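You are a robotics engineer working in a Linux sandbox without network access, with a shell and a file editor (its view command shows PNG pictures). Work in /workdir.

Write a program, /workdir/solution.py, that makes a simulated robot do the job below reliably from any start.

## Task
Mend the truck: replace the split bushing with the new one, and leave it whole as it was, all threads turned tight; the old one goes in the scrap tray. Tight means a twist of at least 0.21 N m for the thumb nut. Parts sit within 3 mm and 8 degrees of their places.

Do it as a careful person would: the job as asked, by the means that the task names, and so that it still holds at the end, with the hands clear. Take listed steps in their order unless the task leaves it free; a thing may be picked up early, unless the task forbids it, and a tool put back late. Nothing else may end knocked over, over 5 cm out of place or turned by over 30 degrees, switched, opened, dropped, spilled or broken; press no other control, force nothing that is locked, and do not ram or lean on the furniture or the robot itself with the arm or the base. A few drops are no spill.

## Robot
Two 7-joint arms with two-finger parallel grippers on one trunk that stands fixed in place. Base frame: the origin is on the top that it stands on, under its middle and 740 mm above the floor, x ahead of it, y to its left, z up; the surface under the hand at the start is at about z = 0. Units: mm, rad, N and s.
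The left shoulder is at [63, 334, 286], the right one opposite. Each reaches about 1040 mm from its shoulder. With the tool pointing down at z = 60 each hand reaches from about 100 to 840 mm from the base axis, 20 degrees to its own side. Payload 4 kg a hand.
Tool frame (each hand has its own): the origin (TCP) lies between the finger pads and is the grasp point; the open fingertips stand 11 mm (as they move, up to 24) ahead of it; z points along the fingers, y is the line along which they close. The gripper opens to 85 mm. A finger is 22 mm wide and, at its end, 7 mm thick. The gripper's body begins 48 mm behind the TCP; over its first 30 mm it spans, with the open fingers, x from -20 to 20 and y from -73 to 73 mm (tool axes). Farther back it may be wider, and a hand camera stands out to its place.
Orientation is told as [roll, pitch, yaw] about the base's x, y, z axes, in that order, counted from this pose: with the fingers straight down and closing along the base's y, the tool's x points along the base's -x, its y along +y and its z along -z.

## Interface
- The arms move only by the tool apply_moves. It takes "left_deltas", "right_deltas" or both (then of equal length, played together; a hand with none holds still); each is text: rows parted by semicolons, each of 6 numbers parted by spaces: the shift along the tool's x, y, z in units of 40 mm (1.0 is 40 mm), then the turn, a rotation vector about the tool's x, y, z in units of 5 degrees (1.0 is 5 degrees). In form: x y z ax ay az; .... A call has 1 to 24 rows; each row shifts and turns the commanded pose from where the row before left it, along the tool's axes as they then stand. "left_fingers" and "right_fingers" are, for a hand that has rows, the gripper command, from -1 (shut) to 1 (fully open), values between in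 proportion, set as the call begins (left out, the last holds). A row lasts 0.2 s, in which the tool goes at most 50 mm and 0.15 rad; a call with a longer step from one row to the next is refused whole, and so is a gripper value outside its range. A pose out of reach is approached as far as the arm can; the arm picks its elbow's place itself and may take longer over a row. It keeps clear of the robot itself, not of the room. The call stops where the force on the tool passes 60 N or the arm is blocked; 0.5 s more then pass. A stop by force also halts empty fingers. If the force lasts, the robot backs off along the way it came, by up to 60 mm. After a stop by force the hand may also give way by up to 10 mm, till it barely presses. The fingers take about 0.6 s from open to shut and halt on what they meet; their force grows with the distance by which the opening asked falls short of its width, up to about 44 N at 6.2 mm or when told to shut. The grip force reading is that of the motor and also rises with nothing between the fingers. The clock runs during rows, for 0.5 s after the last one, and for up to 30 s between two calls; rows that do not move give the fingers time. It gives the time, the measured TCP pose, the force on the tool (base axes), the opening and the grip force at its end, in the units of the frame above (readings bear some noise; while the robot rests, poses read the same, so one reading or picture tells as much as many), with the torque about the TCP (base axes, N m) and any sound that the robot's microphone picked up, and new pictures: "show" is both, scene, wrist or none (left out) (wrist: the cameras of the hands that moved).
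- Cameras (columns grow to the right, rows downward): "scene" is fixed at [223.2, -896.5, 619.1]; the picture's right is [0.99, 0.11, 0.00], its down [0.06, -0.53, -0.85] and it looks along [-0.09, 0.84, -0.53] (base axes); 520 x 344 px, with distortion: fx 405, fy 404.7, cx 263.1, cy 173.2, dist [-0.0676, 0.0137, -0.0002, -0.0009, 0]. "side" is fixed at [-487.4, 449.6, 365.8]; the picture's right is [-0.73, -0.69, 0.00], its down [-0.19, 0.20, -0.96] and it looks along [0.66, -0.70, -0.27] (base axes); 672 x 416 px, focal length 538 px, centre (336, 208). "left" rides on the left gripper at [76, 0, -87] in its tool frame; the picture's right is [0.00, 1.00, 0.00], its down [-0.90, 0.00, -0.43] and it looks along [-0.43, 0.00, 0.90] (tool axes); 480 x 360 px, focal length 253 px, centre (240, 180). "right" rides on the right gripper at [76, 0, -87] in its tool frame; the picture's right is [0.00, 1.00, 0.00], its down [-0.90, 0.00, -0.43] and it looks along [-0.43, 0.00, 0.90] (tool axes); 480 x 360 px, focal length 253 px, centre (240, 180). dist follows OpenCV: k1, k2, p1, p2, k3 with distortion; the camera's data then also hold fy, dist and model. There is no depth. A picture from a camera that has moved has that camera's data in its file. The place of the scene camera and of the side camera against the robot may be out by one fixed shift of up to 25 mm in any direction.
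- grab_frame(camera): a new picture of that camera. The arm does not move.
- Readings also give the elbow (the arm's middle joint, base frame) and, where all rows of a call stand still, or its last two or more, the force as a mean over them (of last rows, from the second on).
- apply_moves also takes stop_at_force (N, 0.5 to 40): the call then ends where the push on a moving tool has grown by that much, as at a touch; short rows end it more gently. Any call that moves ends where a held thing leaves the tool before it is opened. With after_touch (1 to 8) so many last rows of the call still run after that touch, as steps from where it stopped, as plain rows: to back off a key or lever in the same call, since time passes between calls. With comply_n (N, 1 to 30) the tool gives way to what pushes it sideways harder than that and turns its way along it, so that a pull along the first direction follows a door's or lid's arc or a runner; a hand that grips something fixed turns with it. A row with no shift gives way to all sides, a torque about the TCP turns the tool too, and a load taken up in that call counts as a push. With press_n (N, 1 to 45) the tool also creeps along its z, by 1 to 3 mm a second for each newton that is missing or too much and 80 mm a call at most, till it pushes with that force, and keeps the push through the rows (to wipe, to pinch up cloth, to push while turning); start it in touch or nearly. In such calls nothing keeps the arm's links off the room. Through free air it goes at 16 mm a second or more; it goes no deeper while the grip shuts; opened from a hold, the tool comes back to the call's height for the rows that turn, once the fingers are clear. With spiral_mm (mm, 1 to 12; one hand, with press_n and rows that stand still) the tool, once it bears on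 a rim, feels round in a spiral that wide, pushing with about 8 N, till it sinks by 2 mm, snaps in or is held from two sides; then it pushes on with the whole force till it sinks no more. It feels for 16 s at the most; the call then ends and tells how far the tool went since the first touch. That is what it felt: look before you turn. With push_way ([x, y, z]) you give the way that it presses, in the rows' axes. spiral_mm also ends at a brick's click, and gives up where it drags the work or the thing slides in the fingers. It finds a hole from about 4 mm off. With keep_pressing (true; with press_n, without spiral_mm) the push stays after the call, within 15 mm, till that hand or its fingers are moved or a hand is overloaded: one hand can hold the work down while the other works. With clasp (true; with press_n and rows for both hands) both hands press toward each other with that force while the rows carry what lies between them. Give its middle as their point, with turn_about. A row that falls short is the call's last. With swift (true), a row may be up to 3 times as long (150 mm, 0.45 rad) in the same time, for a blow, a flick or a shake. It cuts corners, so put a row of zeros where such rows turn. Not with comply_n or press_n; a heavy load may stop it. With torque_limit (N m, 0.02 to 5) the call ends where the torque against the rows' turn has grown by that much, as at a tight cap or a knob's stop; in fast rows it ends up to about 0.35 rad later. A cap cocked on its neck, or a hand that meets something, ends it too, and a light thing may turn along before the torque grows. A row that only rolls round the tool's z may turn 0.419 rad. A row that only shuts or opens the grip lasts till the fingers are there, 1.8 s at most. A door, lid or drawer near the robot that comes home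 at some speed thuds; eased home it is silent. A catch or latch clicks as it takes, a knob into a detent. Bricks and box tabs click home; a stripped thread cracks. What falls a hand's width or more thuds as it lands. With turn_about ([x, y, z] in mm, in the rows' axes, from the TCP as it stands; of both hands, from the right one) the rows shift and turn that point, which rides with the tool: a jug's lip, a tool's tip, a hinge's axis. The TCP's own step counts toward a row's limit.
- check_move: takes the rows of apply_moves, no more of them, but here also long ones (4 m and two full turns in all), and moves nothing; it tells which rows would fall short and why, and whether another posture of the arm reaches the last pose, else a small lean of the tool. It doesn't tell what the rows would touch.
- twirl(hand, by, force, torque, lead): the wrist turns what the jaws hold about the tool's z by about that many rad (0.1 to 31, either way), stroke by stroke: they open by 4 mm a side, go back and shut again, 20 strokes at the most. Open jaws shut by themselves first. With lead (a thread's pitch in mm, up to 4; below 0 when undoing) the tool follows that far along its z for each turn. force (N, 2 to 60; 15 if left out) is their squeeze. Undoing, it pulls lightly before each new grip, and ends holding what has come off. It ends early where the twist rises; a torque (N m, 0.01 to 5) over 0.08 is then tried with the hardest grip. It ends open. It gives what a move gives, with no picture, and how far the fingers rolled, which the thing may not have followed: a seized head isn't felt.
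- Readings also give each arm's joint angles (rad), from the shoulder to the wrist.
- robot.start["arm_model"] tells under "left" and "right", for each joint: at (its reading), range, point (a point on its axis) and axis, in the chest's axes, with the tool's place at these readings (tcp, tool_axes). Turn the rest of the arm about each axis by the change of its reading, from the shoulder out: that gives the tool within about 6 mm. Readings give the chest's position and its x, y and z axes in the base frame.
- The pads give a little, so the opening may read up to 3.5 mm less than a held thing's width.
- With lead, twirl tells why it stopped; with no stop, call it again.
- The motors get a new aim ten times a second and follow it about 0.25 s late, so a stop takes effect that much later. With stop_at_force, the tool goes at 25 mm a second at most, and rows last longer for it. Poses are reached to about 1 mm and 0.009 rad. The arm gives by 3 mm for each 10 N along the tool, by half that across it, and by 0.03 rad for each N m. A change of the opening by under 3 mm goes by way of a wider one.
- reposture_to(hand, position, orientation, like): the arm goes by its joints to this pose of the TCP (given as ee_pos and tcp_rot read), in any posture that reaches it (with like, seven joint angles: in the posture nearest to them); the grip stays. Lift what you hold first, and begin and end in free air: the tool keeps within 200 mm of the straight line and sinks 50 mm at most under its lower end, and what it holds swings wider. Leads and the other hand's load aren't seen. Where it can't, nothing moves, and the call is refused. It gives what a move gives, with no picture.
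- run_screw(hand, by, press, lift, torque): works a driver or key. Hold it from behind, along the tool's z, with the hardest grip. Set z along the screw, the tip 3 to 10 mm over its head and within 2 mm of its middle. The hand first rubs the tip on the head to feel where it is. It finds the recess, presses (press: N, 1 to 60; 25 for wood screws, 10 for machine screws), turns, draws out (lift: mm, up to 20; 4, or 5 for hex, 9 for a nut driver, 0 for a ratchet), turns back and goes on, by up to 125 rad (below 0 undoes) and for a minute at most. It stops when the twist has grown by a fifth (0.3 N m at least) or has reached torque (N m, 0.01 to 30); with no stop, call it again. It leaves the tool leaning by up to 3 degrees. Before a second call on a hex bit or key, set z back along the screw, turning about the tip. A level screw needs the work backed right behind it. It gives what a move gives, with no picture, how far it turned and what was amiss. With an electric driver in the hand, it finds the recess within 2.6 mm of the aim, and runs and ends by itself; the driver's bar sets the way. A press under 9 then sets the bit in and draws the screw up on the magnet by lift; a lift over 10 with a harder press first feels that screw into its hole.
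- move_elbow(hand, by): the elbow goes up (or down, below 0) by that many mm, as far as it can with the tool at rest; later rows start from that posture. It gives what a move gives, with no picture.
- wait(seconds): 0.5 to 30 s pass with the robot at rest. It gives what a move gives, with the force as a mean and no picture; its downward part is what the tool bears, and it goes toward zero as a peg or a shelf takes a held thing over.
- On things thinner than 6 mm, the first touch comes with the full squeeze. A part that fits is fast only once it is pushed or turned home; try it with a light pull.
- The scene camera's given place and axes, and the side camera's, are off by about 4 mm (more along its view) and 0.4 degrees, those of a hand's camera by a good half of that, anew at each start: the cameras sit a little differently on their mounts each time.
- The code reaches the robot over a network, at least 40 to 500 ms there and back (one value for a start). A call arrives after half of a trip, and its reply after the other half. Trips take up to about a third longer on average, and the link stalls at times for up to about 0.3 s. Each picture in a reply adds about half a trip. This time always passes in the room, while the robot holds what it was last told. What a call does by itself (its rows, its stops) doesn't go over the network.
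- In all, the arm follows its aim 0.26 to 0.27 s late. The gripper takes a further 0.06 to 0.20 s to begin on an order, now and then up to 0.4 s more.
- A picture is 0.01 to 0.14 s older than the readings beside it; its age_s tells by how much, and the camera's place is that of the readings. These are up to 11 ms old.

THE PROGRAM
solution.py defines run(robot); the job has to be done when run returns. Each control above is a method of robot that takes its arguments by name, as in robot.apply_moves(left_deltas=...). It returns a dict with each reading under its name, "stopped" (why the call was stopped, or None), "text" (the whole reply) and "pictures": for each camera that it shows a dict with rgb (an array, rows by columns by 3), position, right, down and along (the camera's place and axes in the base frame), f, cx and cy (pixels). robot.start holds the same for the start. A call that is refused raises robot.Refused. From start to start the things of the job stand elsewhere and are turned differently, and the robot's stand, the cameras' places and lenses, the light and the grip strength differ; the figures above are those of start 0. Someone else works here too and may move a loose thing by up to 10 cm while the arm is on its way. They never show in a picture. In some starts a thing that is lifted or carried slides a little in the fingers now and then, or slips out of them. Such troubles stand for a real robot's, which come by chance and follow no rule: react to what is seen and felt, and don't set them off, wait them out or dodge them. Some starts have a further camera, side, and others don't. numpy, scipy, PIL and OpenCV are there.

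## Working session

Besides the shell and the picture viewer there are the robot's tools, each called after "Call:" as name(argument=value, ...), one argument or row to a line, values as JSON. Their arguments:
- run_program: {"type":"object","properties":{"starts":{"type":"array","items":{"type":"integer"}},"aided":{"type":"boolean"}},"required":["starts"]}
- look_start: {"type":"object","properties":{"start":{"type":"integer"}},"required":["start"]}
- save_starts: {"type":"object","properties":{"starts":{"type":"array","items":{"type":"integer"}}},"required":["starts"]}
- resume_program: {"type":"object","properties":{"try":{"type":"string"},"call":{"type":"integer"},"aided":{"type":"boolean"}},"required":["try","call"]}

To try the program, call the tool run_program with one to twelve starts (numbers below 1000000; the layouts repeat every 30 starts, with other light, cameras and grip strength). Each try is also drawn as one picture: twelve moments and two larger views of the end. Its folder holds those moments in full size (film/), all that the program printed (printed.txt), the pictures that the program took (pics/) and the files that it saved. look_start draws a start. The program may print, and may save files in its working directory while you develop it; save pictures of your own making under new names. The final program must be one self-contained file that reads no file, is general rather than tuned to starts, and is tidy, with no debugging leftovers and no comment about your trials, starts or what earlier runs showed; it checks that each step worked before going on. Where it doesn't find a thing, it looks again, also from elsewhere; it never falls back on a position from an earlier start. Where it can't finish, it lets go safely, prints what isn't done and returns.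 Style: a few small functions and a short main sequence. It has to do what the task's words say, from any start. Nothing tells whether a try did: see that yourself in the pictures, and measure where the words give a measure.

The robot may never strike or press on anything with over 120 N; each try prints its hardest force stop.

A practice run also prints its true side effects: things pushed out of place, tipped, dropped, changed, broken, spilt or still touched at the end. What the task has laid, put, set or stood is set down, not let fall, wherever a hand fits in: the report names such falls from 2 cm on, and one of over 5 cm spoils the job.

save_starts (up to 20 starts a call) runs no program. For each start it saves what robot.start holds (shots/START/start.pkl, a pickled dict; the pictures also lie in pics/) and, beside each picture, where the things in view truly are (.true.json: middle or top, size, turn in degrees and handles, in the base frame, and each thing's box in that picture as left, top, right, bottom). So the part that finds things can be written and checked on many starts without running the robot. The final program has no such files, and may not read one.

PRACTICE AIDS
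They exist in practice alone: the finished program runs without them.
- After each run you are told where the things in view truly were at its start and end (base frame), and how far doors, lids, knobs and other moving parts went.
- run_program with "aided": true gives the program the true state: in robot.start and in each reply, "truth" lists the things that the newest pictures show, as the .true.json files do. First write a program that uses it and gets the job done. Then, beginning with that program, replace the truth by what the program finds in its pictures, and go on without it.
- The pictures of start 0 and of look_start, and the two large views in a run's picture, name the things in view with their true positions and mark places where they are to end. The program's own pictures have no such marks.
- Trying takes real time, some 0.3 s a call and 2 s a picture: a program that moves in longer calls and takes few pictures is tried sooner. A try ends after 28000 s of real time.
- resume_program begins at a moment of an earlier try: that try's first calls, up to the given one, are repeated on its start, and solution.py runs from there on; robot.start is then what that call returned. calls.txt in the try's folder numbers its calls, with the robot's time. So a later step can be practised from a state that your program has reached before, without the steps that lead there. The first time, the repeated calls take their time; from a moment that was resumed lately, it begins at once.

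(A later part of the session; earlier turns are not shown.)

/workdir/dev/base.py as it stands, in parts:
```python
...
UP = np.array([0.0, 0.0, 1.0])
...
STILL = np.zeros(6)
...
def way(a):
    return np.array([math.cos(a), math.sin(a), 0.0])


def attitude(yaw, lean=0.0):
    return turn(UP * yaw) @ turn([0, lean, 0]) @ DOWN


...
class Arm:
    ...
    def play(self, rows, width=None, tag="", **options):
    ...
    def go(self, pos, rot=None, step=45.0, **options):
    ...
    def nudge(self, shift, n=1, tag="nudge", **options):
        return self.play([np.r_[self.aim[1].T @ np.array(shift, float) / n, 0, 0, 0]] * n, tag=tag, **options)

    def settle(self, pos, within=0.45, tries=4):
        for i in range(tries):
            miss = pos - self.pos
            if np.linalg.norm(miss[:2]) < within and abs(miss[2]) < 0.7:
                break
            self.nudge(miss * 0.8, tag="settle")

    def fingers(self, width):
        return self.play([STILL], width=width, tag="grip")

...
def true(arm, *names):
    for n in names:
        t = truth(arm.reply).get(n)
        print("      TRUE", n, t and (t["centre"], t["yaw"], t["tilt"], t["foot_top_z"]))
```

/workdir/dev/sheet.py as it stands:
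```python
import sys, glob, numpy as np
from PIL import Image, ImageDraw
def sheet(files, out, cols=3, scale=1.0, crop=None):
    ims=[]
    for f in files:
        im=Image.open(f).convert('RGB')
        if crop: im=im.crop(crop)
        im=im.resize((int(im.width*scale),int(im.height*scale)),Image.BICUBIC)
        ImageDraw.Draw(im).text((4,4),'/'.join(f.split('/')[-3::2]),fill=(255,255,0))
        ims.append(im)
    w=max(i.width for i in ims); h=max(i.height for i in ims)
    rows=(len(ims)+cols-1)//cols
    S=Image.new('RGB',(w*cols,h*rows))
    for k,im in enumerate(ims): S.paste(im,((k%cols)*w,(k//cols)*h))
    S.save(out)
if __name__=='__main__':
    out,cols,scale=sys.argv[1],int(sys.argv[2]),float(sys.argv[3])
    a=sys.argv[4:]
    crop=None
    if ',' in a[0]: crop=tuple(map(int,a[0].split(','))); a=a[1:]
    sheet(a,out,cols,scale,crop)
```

View /workdir/viz/a.png

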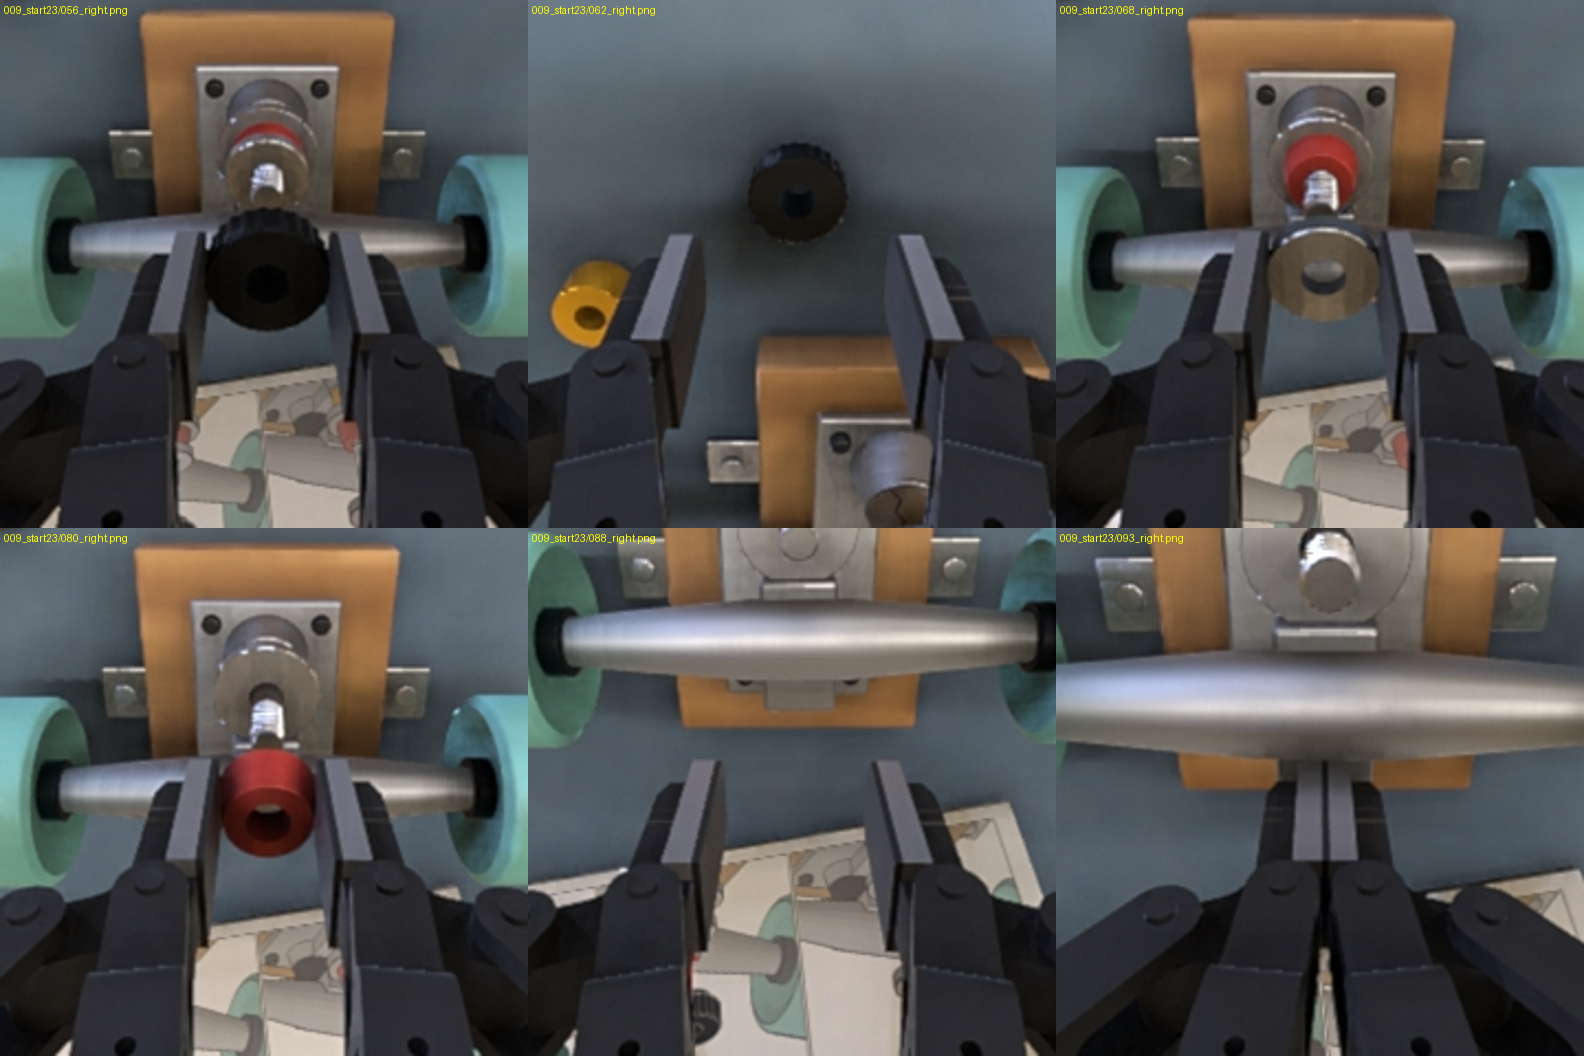

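```bash
cd /workdir; cat > dev/e7.py <<'EOF'
def roll(h, angle, rate, extra=(), **kw):
    n = math.ceil(abs(angle) / rate)
    return h.play([np.array([0, 0, 0, 0, 0, angle / n])] * n + list(extra), tag="roll", **kw)

def run(robot):
    h = Arm(robot, "right")
    K = np.array([346.4, -431.3, 0]); U = math.radians(45); u = way(U); v = way(U + math.pi / 2)
    R = attitude(U - 0.0)
    up = lambda z: z * UP
    G = K + 59 * u
    h.go(G + up(100), R); h.settle(G + up(100))
    h.go(G + up(53 + 23.9), R, step=3, stop_at_force=4); true(h, "wheel hanger")
    h.fingers(0); true(h, "wheel hanger")
    h.play([STILL] * 3, show="wrist")
    h.go(G + up(90), R, step=3); h.play([STILL] * 3); true(h, "wheel hanger")
    h.go(G + up(135), R, step=8); h.play([STILL] * 3, show="both"); true(h, "wheel hanger")
    h.go(G + up(170), R, show="both"); true(h, "wheel hanger")
    robot.grab_frame(camera="side")
    P = np.array([463, -661, 0.])
    h.go(P + up(170), R, step=30); true(h, "wheel hanger")
    h.go(P + up(56), R, step=30); h.nudge([0, 0, -20], n=20, stop_at_force=2, tag="down"); true(h, "wheel hanger")
    h.play([STILL] * 3, show="wrist")
    h.fingers(36); true(h, "wheel hanger")
    h.play([STILL] * 5, show="wrist"); true(h, "wheel hanger")
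    h.nudge([0, 0, 45], n=4, show="both"); true(h, "wheel hanger")
    h.go(P + up(170), R, show="wrist", width=40); true(h, "wheel hanger")
    h.go(K + up(150), R, show="wrist")
    h.go(K + 50 * u + up(130), attitude(U, 0.3), show="wrist")
    h.go(K + up(130), R)
    h.go(K + up(100), R, show="wrist")
    h.go(K + up(42 + 23.9), R, step=15); h.fingers(0); h.play([STILL] * 3, show="wrist"); true(h, "split bushing")
    h.go(K + up(130), R, step=8, show="wrist"); true(h, "split bushing")
    # test the insertion with an offset
    h.go(K + 2.5 * u + up(125), R)
    h.nudge([0, 0, -14], n=14, stop_at_force=2, tag="down", show="wrist"); true(h, "split bushing")
    h.play([STILL] * 3, press_n=6, spiral_mm=5, tag="spiral", show="wrist"); true(h, "split bushing")
    h.play([STILL] * 3)
EOF
cat dev/base.py dev/e7.py > solution.py
```

```text
(no output)
```

Call:
resume_program(
  try="009_start23",
  call=68,
  aided=true,
)

```text
start 23: the program ran to its end; ended at 201 s after 33 calls; force stops 0; side effects: bush split is still touched; picture: runs/010_start23/film.png
truly, at the start (base frame, mm): new bushing middle [379.0, -547.0, 8.0], turned -90.0 degrees; wheel hanger middle [363.0, -414.0, 67.0], turned -45.0 degrees; cone bushing middle [346.0, -431.0, 67.0], turned -45.0 degrees; thick washer middle [346.0, -431.0, 76.0], turned -45.0 degrees; thumb nut middle [346.0, -431.0, 87.0], turned -45.0 degrees; split bushing middle [346.0, -431.0, 48.0], turned -45.0 degrees; truck scrap top [99.0, -212.0, 4.0], turned -45.0 degrees; leaflet middle [600.0, -295.0, 133.0], turned -33.0 degrees; sun stick middle [332.0, 35.0, 9.0], turned -134.0 degrees; peg board middle [608.0, -665.0, 11.0], turned -45.0 degrees
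truly, at the end (base frame, mm): new bushing middle [379.0, -547.0, 8.0], turned -90.0 degrees; wheel hanger middle [430.0, -696.0, 28.0], turned -44.0 degrees; cone bushing middle [320.0, -599.0, 6.0], turned -44.0 degrees; thick washer middle [271.0, -570.0, 3.0], turned -44.0 degrees; thumb nut middle [299.0, -530.0, 8.0], turned 170.0 degrees; split bushing middle [346.0, -431.0, 48.0], turned -45.0 degrees; truck scrap top [99.0, -212.0, 4.0], turned -45.0 degrees; leaflet middle [600.0, -295.0, 133.0], turned -33.0 degrees; scrap tray middle [99.0, -212.0, 14.0], turned -45.0 degrees; peg board middle [608.0, -665.0, 11.0], turned -45.0 degrees; sun stick middle [332.0, 35.0, 9.0], turned -134.0 degrees
 178.6 go     r at [ 381.1 -395.6  128. ] err [-0.66  0.34 -2.  ] yaw 44.9 F [-0.3  0.   0.8] T [-0.02 -0.01  0.  ] w 40.2 q [-0.19  0.47 -0.24  1.98  0.38  0.97 -2.66] 
 179.9 go     r at [ 345.1 -430.8  130. ] err [-1.3  0.5  0. ] yaw 45.1 F [ 0.8 -0.7  0.6] T [ 0.    0.   -0.02] w 40.2 q [-0.61  0.3  -0.33  2.21  0.15  0.65 -2.18] 
 180.9 go     r at [ 345.6 -430.9   99.1] err [-0.8  0.4 -0.9] yaw 45.1 F [-0.8 -0.3  0.1] T [-0.02  0.01  0.01] w 40.2 q [-0.57  0.37 -0.29  2.25  0.2   0.54 -2.23] 
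 182.3 go     r at [ 345.8 -430.4   64.4] err [-0.6  0.9 -1.5] yaw 45.1 F [-0.5  0.3  0.5] T [ 0.   -0.01  0.01] w 40.2 q [-0.53  0.47 -0.25  2.29  0.28  0.41 -2.3 ] 
 183.6 grip   r at [ 346.1 -430.9   64.7] err [-0.3  0.4 -1.2] yaw 45.1 F [ 1.03 -0.17  0.24] T [ 0.02 -0.07  0.  ] w 24.9 q [-0.53  0.47 -0.25  2.29  0.28  0.41 -2.3 ] 
 184.8        r at [ 346.1 -430.9   64.7] err [-0.3  0.4 -1.2] yaw 45.1 F [ 2.26 -0.93  0.3 ] T [ 0.01 -0.03 -0.01] w 24.9 q [-0.53  0.47 -0.25  2.29  0.28  0.41 -2.3 ] 
      TRUE split bushing ([346.0, -431.0, 48.0], -45.0, 0, [40.0, 55.0])
 187.3 go     r at [ 346.  -430.8  129.2] err [-0.4  0.5 -0.8] yaw 45.1 F [ 0.1 -0.6  0.2] T [0.02 0.   0.  ] w 24.9 q [-0.61  0.3  -0.33  2.21  0.16  0.65 -2.18] 
      TRUE split bushing ([346.0, -431.0, 112.0], -45.0, 0, [105.0, 120.0])
 188.2 go     r at [ 346.8 -429.1  123.6] err [-1.37  0.43 -1.4 ] yaw 45.1 F [-0.5  0.   0.9] T [-0.05 -0.01  0.05] w 24.9 q [-0.59  0.32 -0.32  2.22  0.17  0.64 -2.2 ] 
 190.1 down   r at [ 348.2 -429.3  119.3] err [0.03 0.23 8.3 ] yaw 45.1 F [ 0.4 -0.5  0. ] T [-0.01 -0.02  0.  ] w 24.9 q [-0.59  0.33 -0.31  2.22  0.17  0.62 -2.21] ["stopped in row 6 (right hand): the force on the tool changed by as much as was asked; the commanded pose now lies on the row's line, as far along as the tool got"]
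      TRUE split bushing ([348.0, -429.0, 103.0], -45.0, 0, [95.0, 110.0])
 199.9 spiral r at [ 346.1 -431.2   64.4] err [ -2.1  -1.9 -54.9] yaw 45.1 F [0.08 0.   2.3 ] T [0.02 0.   0.01] w 24.9 q [-0.51  0.47 -0.21  2.29  0.24  0.41 -2.26] ['the right tool went since the first touch: [-2.1, -2.0, -54.9]', 'stopped in row 3 (right hand): it sank and bears again, or is held from two sides; the commanded pose is now the measured one']
      TRUE split bushing ([346.0, -431.0, 48.0], -45.0, 0, [40.0, 55.0])
 201.2        r at [ 346.2 -431.4   64.4] err [ 0.1 -0.2  0. ] yaw 45.1 F [0.09 0.36 0.4 ] T [0.01 0.   0.03] w 24.9 q [-0.51  0.47 -0.21  2.29  0.24  0.41 -2.26]
```

```bash
cd /workdir; d=$(ls -d runs/* | tail -1); cut -c1-420 $d/printed.txt | sed 's/ q \[[^]]*\]//; s/the force on the tool changed.*got/force/'; ls $d/pics/*.png | xargs -n1 basename | tr '\n' ' '
```

```text
 144.0 go     r at [ 388.8 -389.1  100.5] err [0.68 0.48 0.5 ] yaw 45.2 F [ 0.3  0.7 -0.3] T [ 0.   -0.03  0.03] w 33.7 
 144.9 settle r at [ 387.8 -389.9  100.1] err [0.23 0.07 0.5 ] yaw 45.2 F [-0.6 -1.   0. ] T [ 0.01 -0.03 -0.01] w 33.7 
 145.7 settle r at [ 388.7 -389.4   99.2] err [ 0.87  0.31 -0.32] yaw 45.2 F [ 0.7 -0.7 -0.4] T [-0.03  0.   -0.02] w 33.7 
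 146.5 settle r at [ 387.7 -389.6  100.2] err [0.33 0.25 0.04] yaw 45.2 F [ 0.3 -0.3  0.4] T [0.01 0.01 0.02] w 33.7 
 148.8 go     r at [ 387.9 -388.9   76.4] err [-0.22  0.68 -0.5 ] yaw 45.2 F [-0.1  0.2  0.4] T [ 0.03 -0.01  0.  ] w 33.7 
      TRUE wheel hanger ([364.0, -414.0, 66.0], -44.0, 3, [32.0, 101.0])
 149.8 grip   r at [ 388.5 -388.6   76.6] err [ 0.38  0.98 -0.3 ] yaw 45.2 F [ 0.65  0.45 -0.02] T [-0.02 -0.06 -0.02] w 24.2 
      TRUE wheel hanger ([364.0, -414.0, 66.0], -44.0, 2, [32.0, 101.0])
 151.1        r at [ 388.5 -388.6   76.6] err [ 0.38  0.98 -0.3 ] yaw 45.2 F [ 1.75  1.57 -0.13] T [ 0.01 -0.03 -0.01] w 24.2 
 152.8 go     r at [ 388.4 -389.3   90.3] err [0.28 0.28 0.3 ] yaw 45.2 F [-0.4 -0.5 -3.6] T [ 0.08 -0.09  0.02] w 24.2 
 154.0        r at [ 388.5 -389.3   90.3] err [0.38 0.28 0.3 ] yaw 45.2 F [-0.01 -0.12 -4.36] T [ 0.08 -0.09 -0.01] w 24.2 
      TRUE wheel hanger ([364.0, -414.0, 79.0], -45.0, 2, [45.0, 114.0])
 155.8 go     r at [ 389.2 -389.1  135.7] err [1.08 0.48 0.7 ] yaw 45.2 F [-0.1 -0.6 -3.2] T [ 0.09 -0.06 -0.04] w 24.2 
 157.1        r at [ 389.  -388.7  135. ] err [0.88 0.88 0.  ] yaw 45.2 F [-0.02 -0.2  -4.29] T [ 0.07 -0.04  0.  ] w 24.2 
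      TRUE wheel hanger ([364.0, -414.0, 124.0], -45.0, 2, [90.0, 158.0])
 158.0 go     r at [ 387.9 -388.3  170.4] err [-0.22  1.28  0.4 ] yaw 45.2 F [ 0.6  0.3 -4.8] T [ 0.08 -0.12  0.02] w 24.2 
      TRUE wheel hanger ([363.0, -414.0, 160.0], -45.0, 2, [126.0, 194.0])
 161.9 go     r at [ 465.2 -658.7  170. ] err [2.2 2.3 0. ] yaw 45.2 F [-0.3  0.3 -4.4] T [ 0.08 -0.09  0.  ] w 24.2 
      TRUE wheel hanger ([440.0, -684.0, 159.0], -45.0, 2, [125.0, 193.0])
 164.1 go     r at [ 465.6 -659.3   55.2] err [ 2.6  1.7 -0.8] yaw 45.2 F [ 1.1  0.4 -4. ] T [ 0.07 -0.08  0.01] w 24.2 
 167.6 down   r at [ 465.5 -660.2   44.5] err [2.5 0.8 8.5] yaw 45.2 F [-0.2  0.5 -3.2] T [ 0.07 -0.07  0.02] w 24.2 ["stopped in row 14 (right hand): force"]
      TRUE wheel hanger ([441.0, -685.0, 34.0], -45.0, 2, [0.0, 68.0])
 169.7        r at [ 465.5 -660.2   44.5] err [0. 0. 0.] yaw 45.2 F [ 0.06 -0.54 -3.  ] T [ 0.07 -0.11 -0.05] w 24.2 
 170.9 grip   r at [ 465.3 -660.    43.5] err [-0.2  0.2 -1. ] yaw 45.2 F [-0.5   0.02 -0.59] T [ 0.   -0.02 -0.01] w 36.6 
      TRUE wheel hanger ([430.0, -696.0, 28.0], -44.0, 25, [-19.0, 76.0])
 172.6        r at [ 465.3 -660.    43.5] err [-0.2  0.2 -1. ] yaw 45.2 F [-0.08  0.16  0.07] T [-0.01  0.    0.  ] w 36.6 
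      TRUE wheel hanger ([430.0, -696.0, 28.0], -44.0, 25, [-19.0, 76.0])
 174.1 nudge  r at [ 465.  -659.7   88.2] err [-0.5  0.5 -1.3] yaw 45.2 F [-0.1 -0.3 -0.1] T [-0.02  0.01  0.  ] w 36.6 
      TRUE wheel hanger ([430.0, -696.0, 28.0], -44.0, 25, [-19.0, 76.0])
 175.2 go     r at [ 462.3 -660.   169.4] err [-0.7  1.  -0.6] yaw 45.2 F [ 0.2  1.  -0.3] T [ 0.01  0.   -0.04] w 40.2 
      TRUE wheel hanger ([430.0, -696.0, 28.0], -44.0, 25, [-19.0, 76.0])
 177.3 go     r at [ 345.  -430.5  148.3] err [-1.4  0.8 -1.7] yaw 45.2 F [ 0.4  0.1 -0.7] T [ 0.02 -0.03  0.  ] w 40.2 
 178.6 go     r at [ 381.1 -395.6  128. ] err [-0.66  0.34 -2.  ] yaw 44.9 F [-0.3  0.   0.8] T [-0.02 -0.01  0.  ] w 40.2 
 179.9 go     r at [ 345.1 -430.8  130. ] err [-1.3  0.5  0. ] yaw 45.1 F [ 0.8 -0.7  0.6] T [ 0.    0.   -0.02] w 40.2 
 180.9 go     r at [ 345.6 -430.9   99.1] err [-0.8  0.4 -0.9] yaw 45.1 F [-0.8 -0.3  0.1] T [-0.02  0.01  0.01] w 40.2 
 182.3 go     r at [ 345.8 -430.4   64.4] err [-0.6  0.9 -1.5] yaw 45.1 F [-0.5  0.3  0.5] T [ 0.   -0.01  0.01] w 40.2 
 183.6 grip   r at [ 346.1 -430.9   64.7] err [-0.3  0.4 -1.2] yaw 45.1 F [ 1.03 -0.17  0.24] T [ 0.02 -0.07  0.  ] w 24.9 
 184.8        r at [ 346.1 -430.9   64.7] err [-0.3  0.4 -1.2] yaw 45.1 F [ 2.26 -0.93  0.3 ] T [ 0.01 -0.03 -0.01] w 24.9 
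      TRUE split bushing ([346.0, -431.0, 48.0], -45.0, 0, [40.0, 55.0])
 187.3 go     r at [ 346.  -430.8  129.2] err [-0.4  0.5 -0.8] yaw 45.1 F [ 0.1 -0.6  0.2] T [0.02 0.   0.  ] w 24.9 
      TRUE split bushing ([346.0, -431.0, 112.0], -45.0, 0, [105.0, 120.0])
 188.2 go     r at [ 346.8 -429.1  123.6] err [-1.37  0.43 -1.4 ] yaw 45.1 F [-0.5  0.   0.9] T [-0.05 -0.01  0.05] w 24.9 
 190.1 down   r at [ 348.2 -429.3  119.3] err [0.03 0.23 8.3 ] yaw 45.1 F [ 0.4 -0.5  0. ] T [-0.01 -0.02  0.  ] w 24.9 ["stopped in row 6 (right hand): force"]
      TRUE split bushing ([348.0, -429.0, 103.0], -45.0, 0, [95.0, 110.0])
 199.9 spiral r at [ 346.1 -431.2   64.4] err [ -2.1  -1.9 -54.9] yaw 45.1 F [0.08 0.   2.3 ] T [0.02 0.   0.01] w 24.9 ['the right tool went since the first touch: [-2.1, -2.0, -54.9]', 'stopped in row 3 (right hand): it sank and bears again, or is held from two sides; the commanded pose is now the measured one']
      TRUE split bushing ([346.0, -431.0, 48.0], -45.0, 0, [40.0, 55.0])
 201.2        r at [ 346.2 -431.4   64.4] err [ 0.1 -0.2  0. ] yaw 45.1 F [0.09 0.36 0.4 ] T [0.01 0.   0.03] w 24.9 
099_right.png 104_right.png 104_scene.png 105_right.png 105_scene.png 106_side.png 111_right.png 113_right.png 114_right.png 114_scene.png 115_right.png 116_right.png 117_right.png 119_right.png 123_right.png 124_right.png 126_right.png 127_right.png 
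```

```bash
cd /workdir; P=runs/010_start23/pics; python3 dev/sheet.py viz/a.png 3 1.2 $P/{099,104,105,111,113,114,115,116,117,119,124,126}_right.png
```

```text
(no output)
```

View /workdir/viz/a.png

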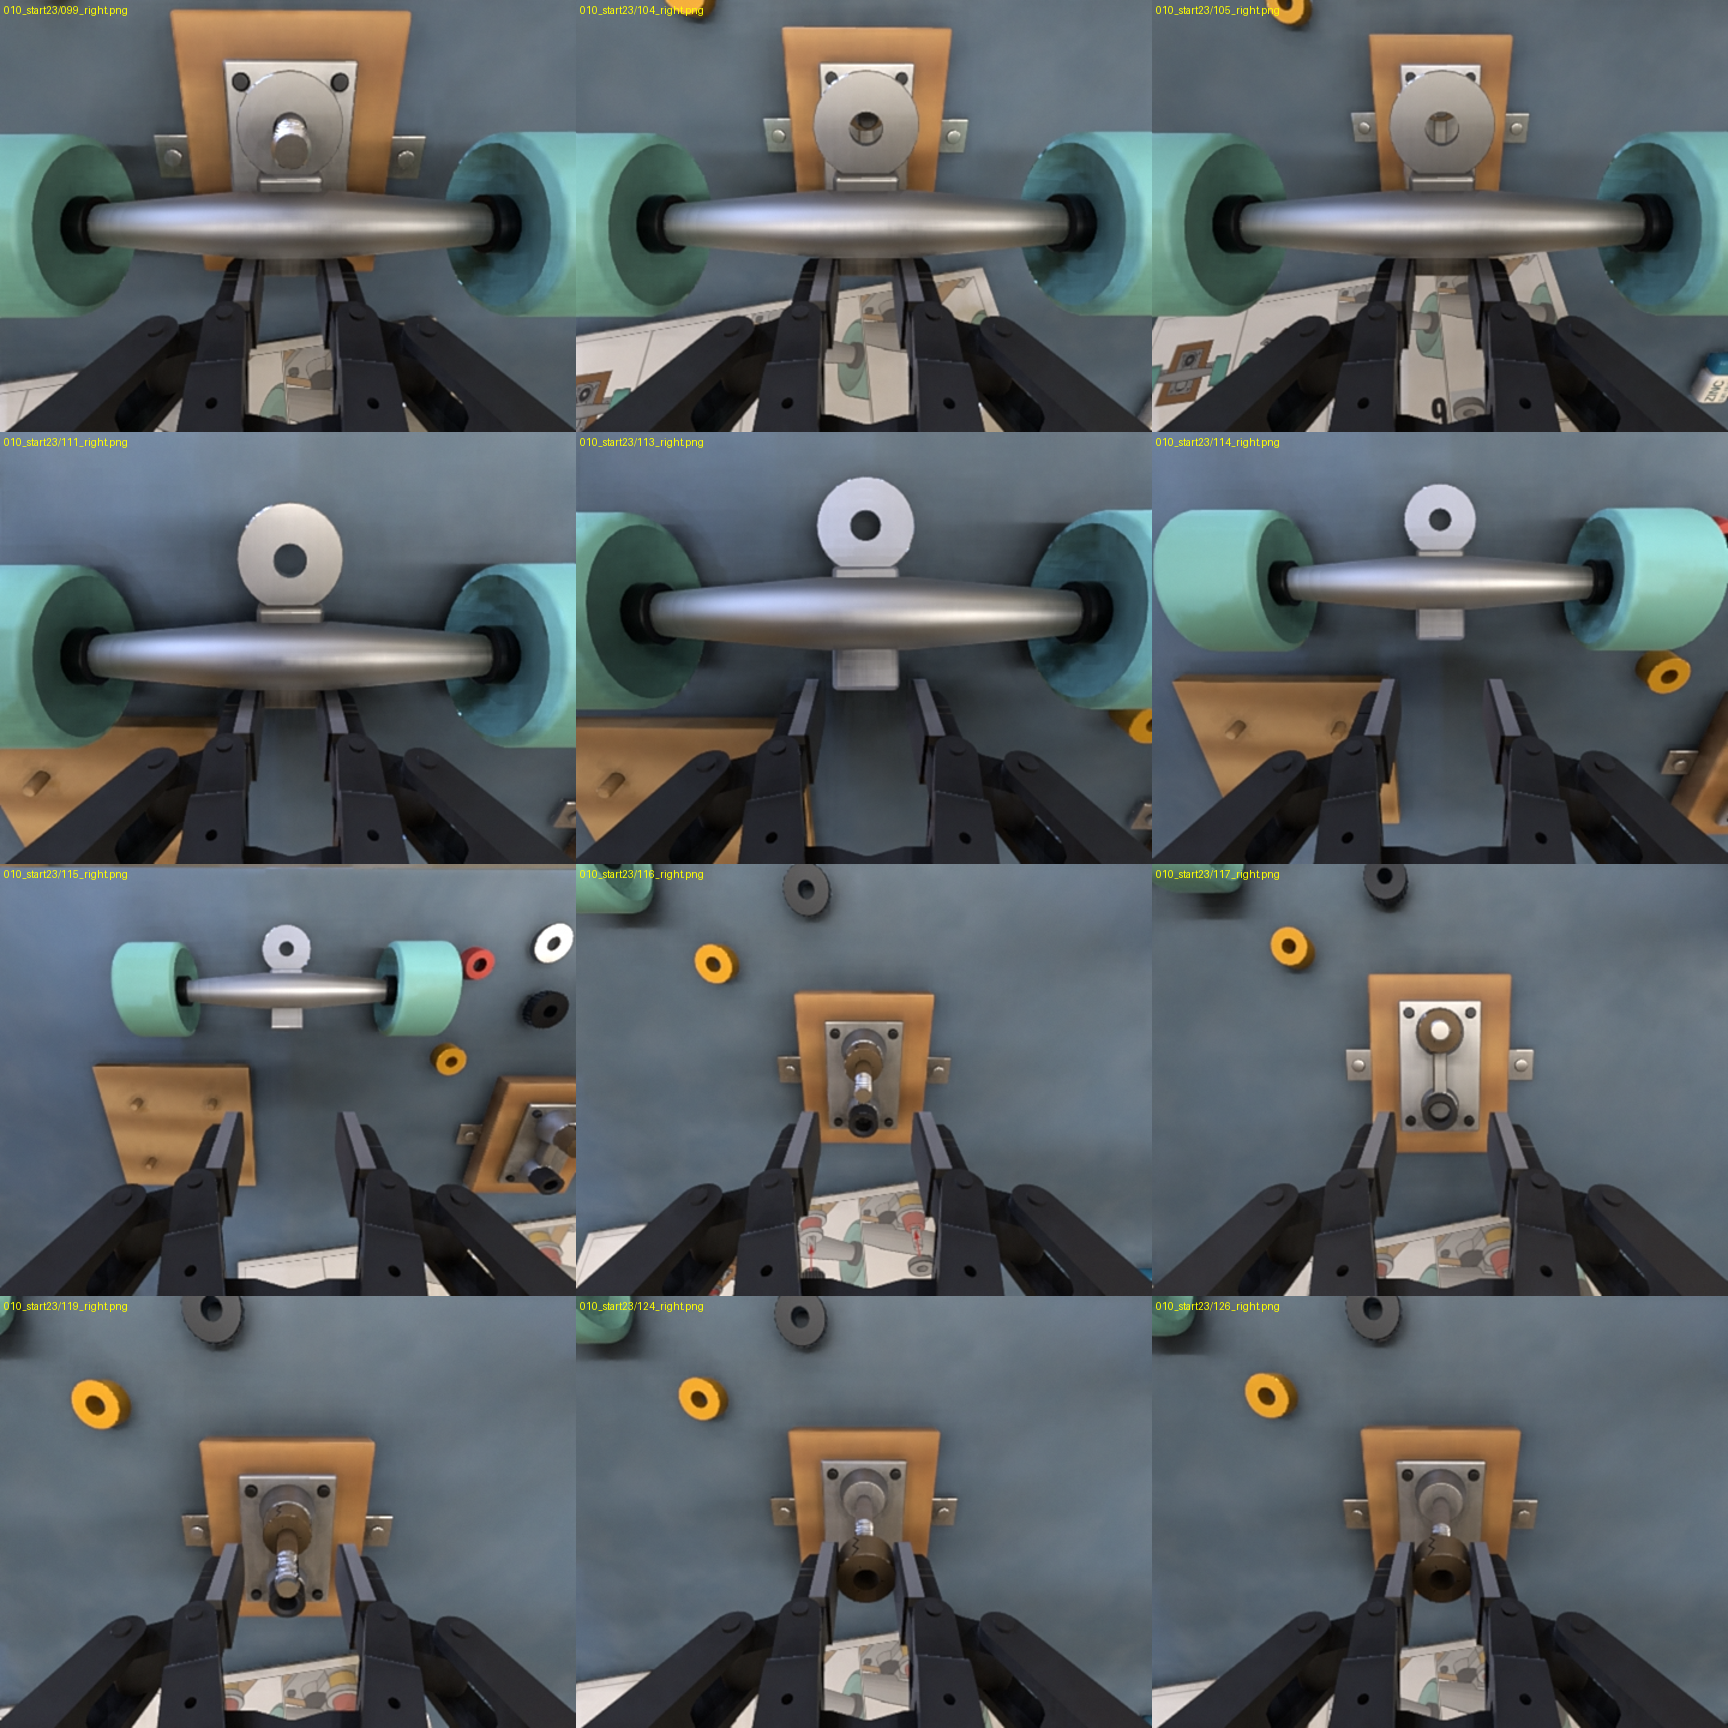

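```bash
cd /workdir; tail -3 runs/010_start23/calls.txt; cat > dev/e8.py <<'EOF'
def roll(h, angle, rate, extra=(), **kw):
    n = math.ceil(abs(angle) / rate)
    return h.play([np.array([0, 0, 0, 0, 0, angle / n])] * n + list(extra), tag="roll", **kw)

def run(robot):
    h = Arm(robot, "right")
    K = np.array([346.4, -431.3, 0]); U = math.radians(45); u = way(U); v = way(U + math.pi / 2)
    R = attitude(U)
    up = lambda z: z * UP
    h.fingers(38); h.go(K + up(140), R)
    L = math.radians(12.5); P = math.radians(25)
    def grip_pose(axle, yaw, pitch):
        rot = attitude(yaw, L - pitch)
        return axle - rot @ np.array([26.0, 0, 0]) - rot[:, 2] * 4, rot
    axle = np.array([435.1, -690.9, 32.5])
    p, r = grip_pose(axle, math.radians(45.7), P)
    h.go(p + up(90), r); h.go(p - r[:, 2] * 35, r, show="wrist"); h.settle(p - r[:, 2] * 35)
    h.go(p, r, step=4, stop_at_force=4); true(h, "wheel hanger")
    h.fingers(0); true(h, "wheel hanger")
    h.go(p + up(30), r, step=10); true(h, "wheel hanger")
    p, r = grip_pose(K + 32 * u + up(66.5), U, 0)
    h.go(np.r_[h.pos[:2], 150], r, show="wrist"); true(h, "wheel hanger")
    h.go(p + up(70), r, step=30, show="wrist"); true(h, "wheel hanger")
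    h.go(p + up(45) + 4 * v, r)
    h.nudge([0, 0, -10], n=10, stop_at_force=2, tag="down", show="wrist"); true(h, "wheel hanger")
    for i in range(4):
        h.nudge([0, 0, -0.7]); h.play([STILL] * 3); true(h, "wheel hanger")
    h.play([STILL] * 3, press_n=6, spiral_mm=5, tag="spiral", show="wrist"); true(h, "wheel hanger")
    h.play([STILL] * 3)
    h.fingers(36); true(h, "wheel hanger")
    h.go(h.pos - r[:, 2] * 50, r, show="wrist"); true(h, "wheel hanger")
    h.go(K + up(140), R, width=42)
    for name, s, seat in (("cone bushing", np.array([320.4, -599.2, 0.]), 61), ("thick washer", np.array([270.6, -570.3, 0.]), 73), ("thumb nut", np.array([299.3, -529.9, 0.]), 79)):
        z = 31.3 if name == "thumb nut" else 24.7
        h.go(s + up(140), R); h.go(s + up(50), R, show="wrist"); h.settle(s + up(50)); h.go(s + up(z), R, step=12)
        h.fingers(0)
        h.go(s + up(130), R, show="wrist"); h.go(K + up(130), R); h.go(K + up(z + 98), R); h.settle(K + up(z + 98)); h.play([STILL], show="wrist"); true(h, name)
        h.nudge([0, 0, -8], n=8, stop_at_force=2, tag="down"); true(h, name)
        h.play([STILL] * 3, press_n=5, spiral_mm=4, tag="spiral"); true(h, name)
        if name != "thumb nut":
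            h.fingers(42); h.go(K + up(140), R, show="wrist"); true(h, name)
    h.fingers(40)
    h.go(K + up(h.pos[2]), R)
    for i in range(12):
        roll(h, -4.4, [0.2, 0.25, 0.3, 0.41][min(i, 3)])
        h.fingers(0)
        h.nudge([0, 0, -1.05])
        r = roll(h, 4.4, 0.41 if i < 7 else 0.15, torque_limit=0.1); true(h, "thumb nut")
        if r["stopped"]:
            break
        h.fingers(40)
    for i in range(30):
        roll(h, 0.06, 0.06, [STILL] * 2); true(h, "thumb nut")
        if "crack" in h.reply["text"]: break
EOF
cat dev/base.py dev/e8.py > solution.py
```

```text
99 190.1 s apply_moves
100 199.9 s apply_moves
101 201.2 s apply_moves
```

Call:
resume_program(
  try="010_start23",
  call=101,
  aided=true,
)

```text
start 23: the program ran to its end; ended at 465 s after 143 calls; force stops 0; side effects: truck nut is still touched; picture: runs/011_start23/film.png
truly, at the start (base frame, mm): new bushing middle [379.0, -547.0, 8.0], turned -90.0 degrees; wheel hanger middle [363.0, -414.0, 67.0], turned -45.0 degrees; cone bushing middle [346.0, -431.0, 67.0], turned -45.0 degrees; thick washer middle [346.0, -431.0, 76.0], turned -45.0 degrees; thumb nut middle [346.0, -431.0, 87.0], turned -45.0 degrees; split bushing middle [346.0, -431.0, 48.0], turned -45.0 degrees; truck scrap top [99.0, -212.0, 4.0], turned -45.0 degrees; leaflet middle [600.0, -295.0, 133.0], turned -33.0 degrees; sun stick middle [332.0, 35.0, 9.0], turned -134.0 degrees; peg board middle [608.0, -665.0, 11.0], turned -45.0 degrees
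truly, at the end (base frame, mm): new bushing middle [379.0, -547.0, 8.0], turned -90.0 degrees; wheel hanger middle [362.0, -416.0, 71.0], turned -45.0 degrees; cone bushing middle [346.0, -431.0, 69.0], turned -46.0 degrees; thick washer middle [346.0, -431.0, 78.0], turned -177.0 degrees; thumb nut middle [346.0, -431.0, 89.0], turned -7.0 degrees; split bushing middle [347.0, -431.0, 48.0], turned -46.0 degrees; truck scrap top [99.0, -212.0, 4.0], turned -45.0 degrees; leaflet middle [600.0, -295.0, 133.0], turned -33.0 degrees; scrap tray middle [99.0, -212.0, 14.0], turned -45.0 degrees; peg board middle [608.0, -665.0, 11.0], turned -45.0 degrees; sun stick middle [332.0, 35.0, 9.0], turned -134.0 degrees
.08 0.09] w 28.6 q [-1.08  0.54 -1.    2.22  0.69  0.75  0.06] 
      TRUE thumb nut ([346.0, -431.0, 89.0], 27.0, 0, [81.0, 97.0])
 453.4 roll   r at [ 344.3 -432.7  110.8] err [-2.5  1.3 -0.4] yaw -157.7 F [-6.8   3.76  3.  ] T [0.21 0.06 0.1 ] w 28.6 q [-1.07  0.53 -0.98  2.21  0.67  0.75  0.02] 
      TRUE thumb nut ([346.0, -431.0, 89.0], 23.0, 0, [81.0, 97.0])
 454.6 roll   r at [ 344.3 -432.5  110.8] err [-2.5  1.5 -0.4] yaw -161.2 F [-6.39  3.13  2.28] T [0.18 0.08 0.11] w 28.6 q [-1.06  0.52 -0.96  2.21  0.65  0.74 -0.03] 
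      TRUE thumb nut ([346.0, -431.0, 89.0], 20.0, 0, [81.0, 97.0])
 455.8 roll   r at [ 344.2 -432.4  110.7] err [-2.6  1.6 -0.5] yaw -164.7 F [-6.01  4.16  2.18] T [0.19 0.07 0.08] w 28.6 q [-1.05  0.52 -0.95  2.21  0.64  0.73 -0.07] 
      TRUE thumb nut ([346.0, -431.0, 89.0], 16.0, 0, [81.0, 97.0])
 457.1 roll   r at [ 344.1 -432.2  110.7] err [-2.7  1.8 -0.5] yaw -168.1 F [-6.5   3.57  2.3 ] T [0.02 0.17 0.07] w 28.6 q [-1.04  0.51 -0.93  2.22  0.63  0.72 -0.12] 
      TRUE thumb nut ([346.0, -431.0, 89.0], 13.0, 0, [81.0, 97.0])
 458.3 roll   r at [ 344.1 -432.1  110.7] err [-2.7  1.9 -0.5] yaw -171.3 F [-4.8   4.67  2.84] T [0.21 0.02 0.05] w 28.6 q [-1.03  0.5  -0.91  2.22  0.61  0.71 -0.15] 
      TRUE thumb nut ([346.0, -431.0, 89.0], 10.0, 0, [81.0, 97.0])
 459.5 roll   r at [ 344.1 -431.9  110.6] err [-2.7  2.1 -0.6] yaw -174.9 F [-4.63  4.75  2.  ] T [0.1  0.05 0.11] w 28.9 q [-1.02  0.49 -0.89  2.22  0.59  0.7  -0.2 ] 
      TRUE thumb nut ([346.0, -431.0, 89.0], 6.0, 0, [81.0, 97.0])
 460.8 roll   r at [ 344.1 -431.5  110.5] err [-2.7  2.5 -0.7] yaw -178.1 F [-5.52  6.67  2.9 ] T [0.33 0.09 0.07] w 28.9 q [-1.01  0.48 -0.87  2.22  0.58  0.7  -0.24] 
      TRUE thumb nut ([346.0, -431.0, 89.0], 3.0, 0, [81.0, 97.0])
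 462.0 roll   r at [ 344.1 -431.3  110.5] err [-2.7  2.7 -0.7] yaw 178.3 F [-5.54  6.32  3.17] T [0.3  0.06 0.08] w 28.9 q [-0.99  0.48 -0.85  2.22  0.57  0.69 -0.29] 
      TRUE thumb nut ([346.0, -431.0, 89.0], -1.0, 0, [81.0, 97.0])
 463.2 roll   r at [ 344.1 -431.1  110.5] err [-2.7  2.9 -0.7] yaw 174.9 F [-5.82  6.21  3.21] T [0.3  0.08 0.07] w 28.9 q [-0.98  0.47 -0.83  2.22  0.55  0.68 -0.34] 
      TRUE thumb nut ([346.0, -431.0, 89.0], -4.0, 0, [81.0, 97.0])
 464.5 roll   r at [ 344.2 -431.   110.5] err [-2.6  3.  -0.7] yaw 171.6 F [-5.    6.09 -0.04] T [ 0.27  0.01 -0.01] w 28.9 q [-0.97  0.46 -0.82  2.22  0.54  0.68 -0.38] 
      TRUE thumb nut ([346.0, -431.0, 89.0], -7.0, 0, [81.0, 97.0])
```

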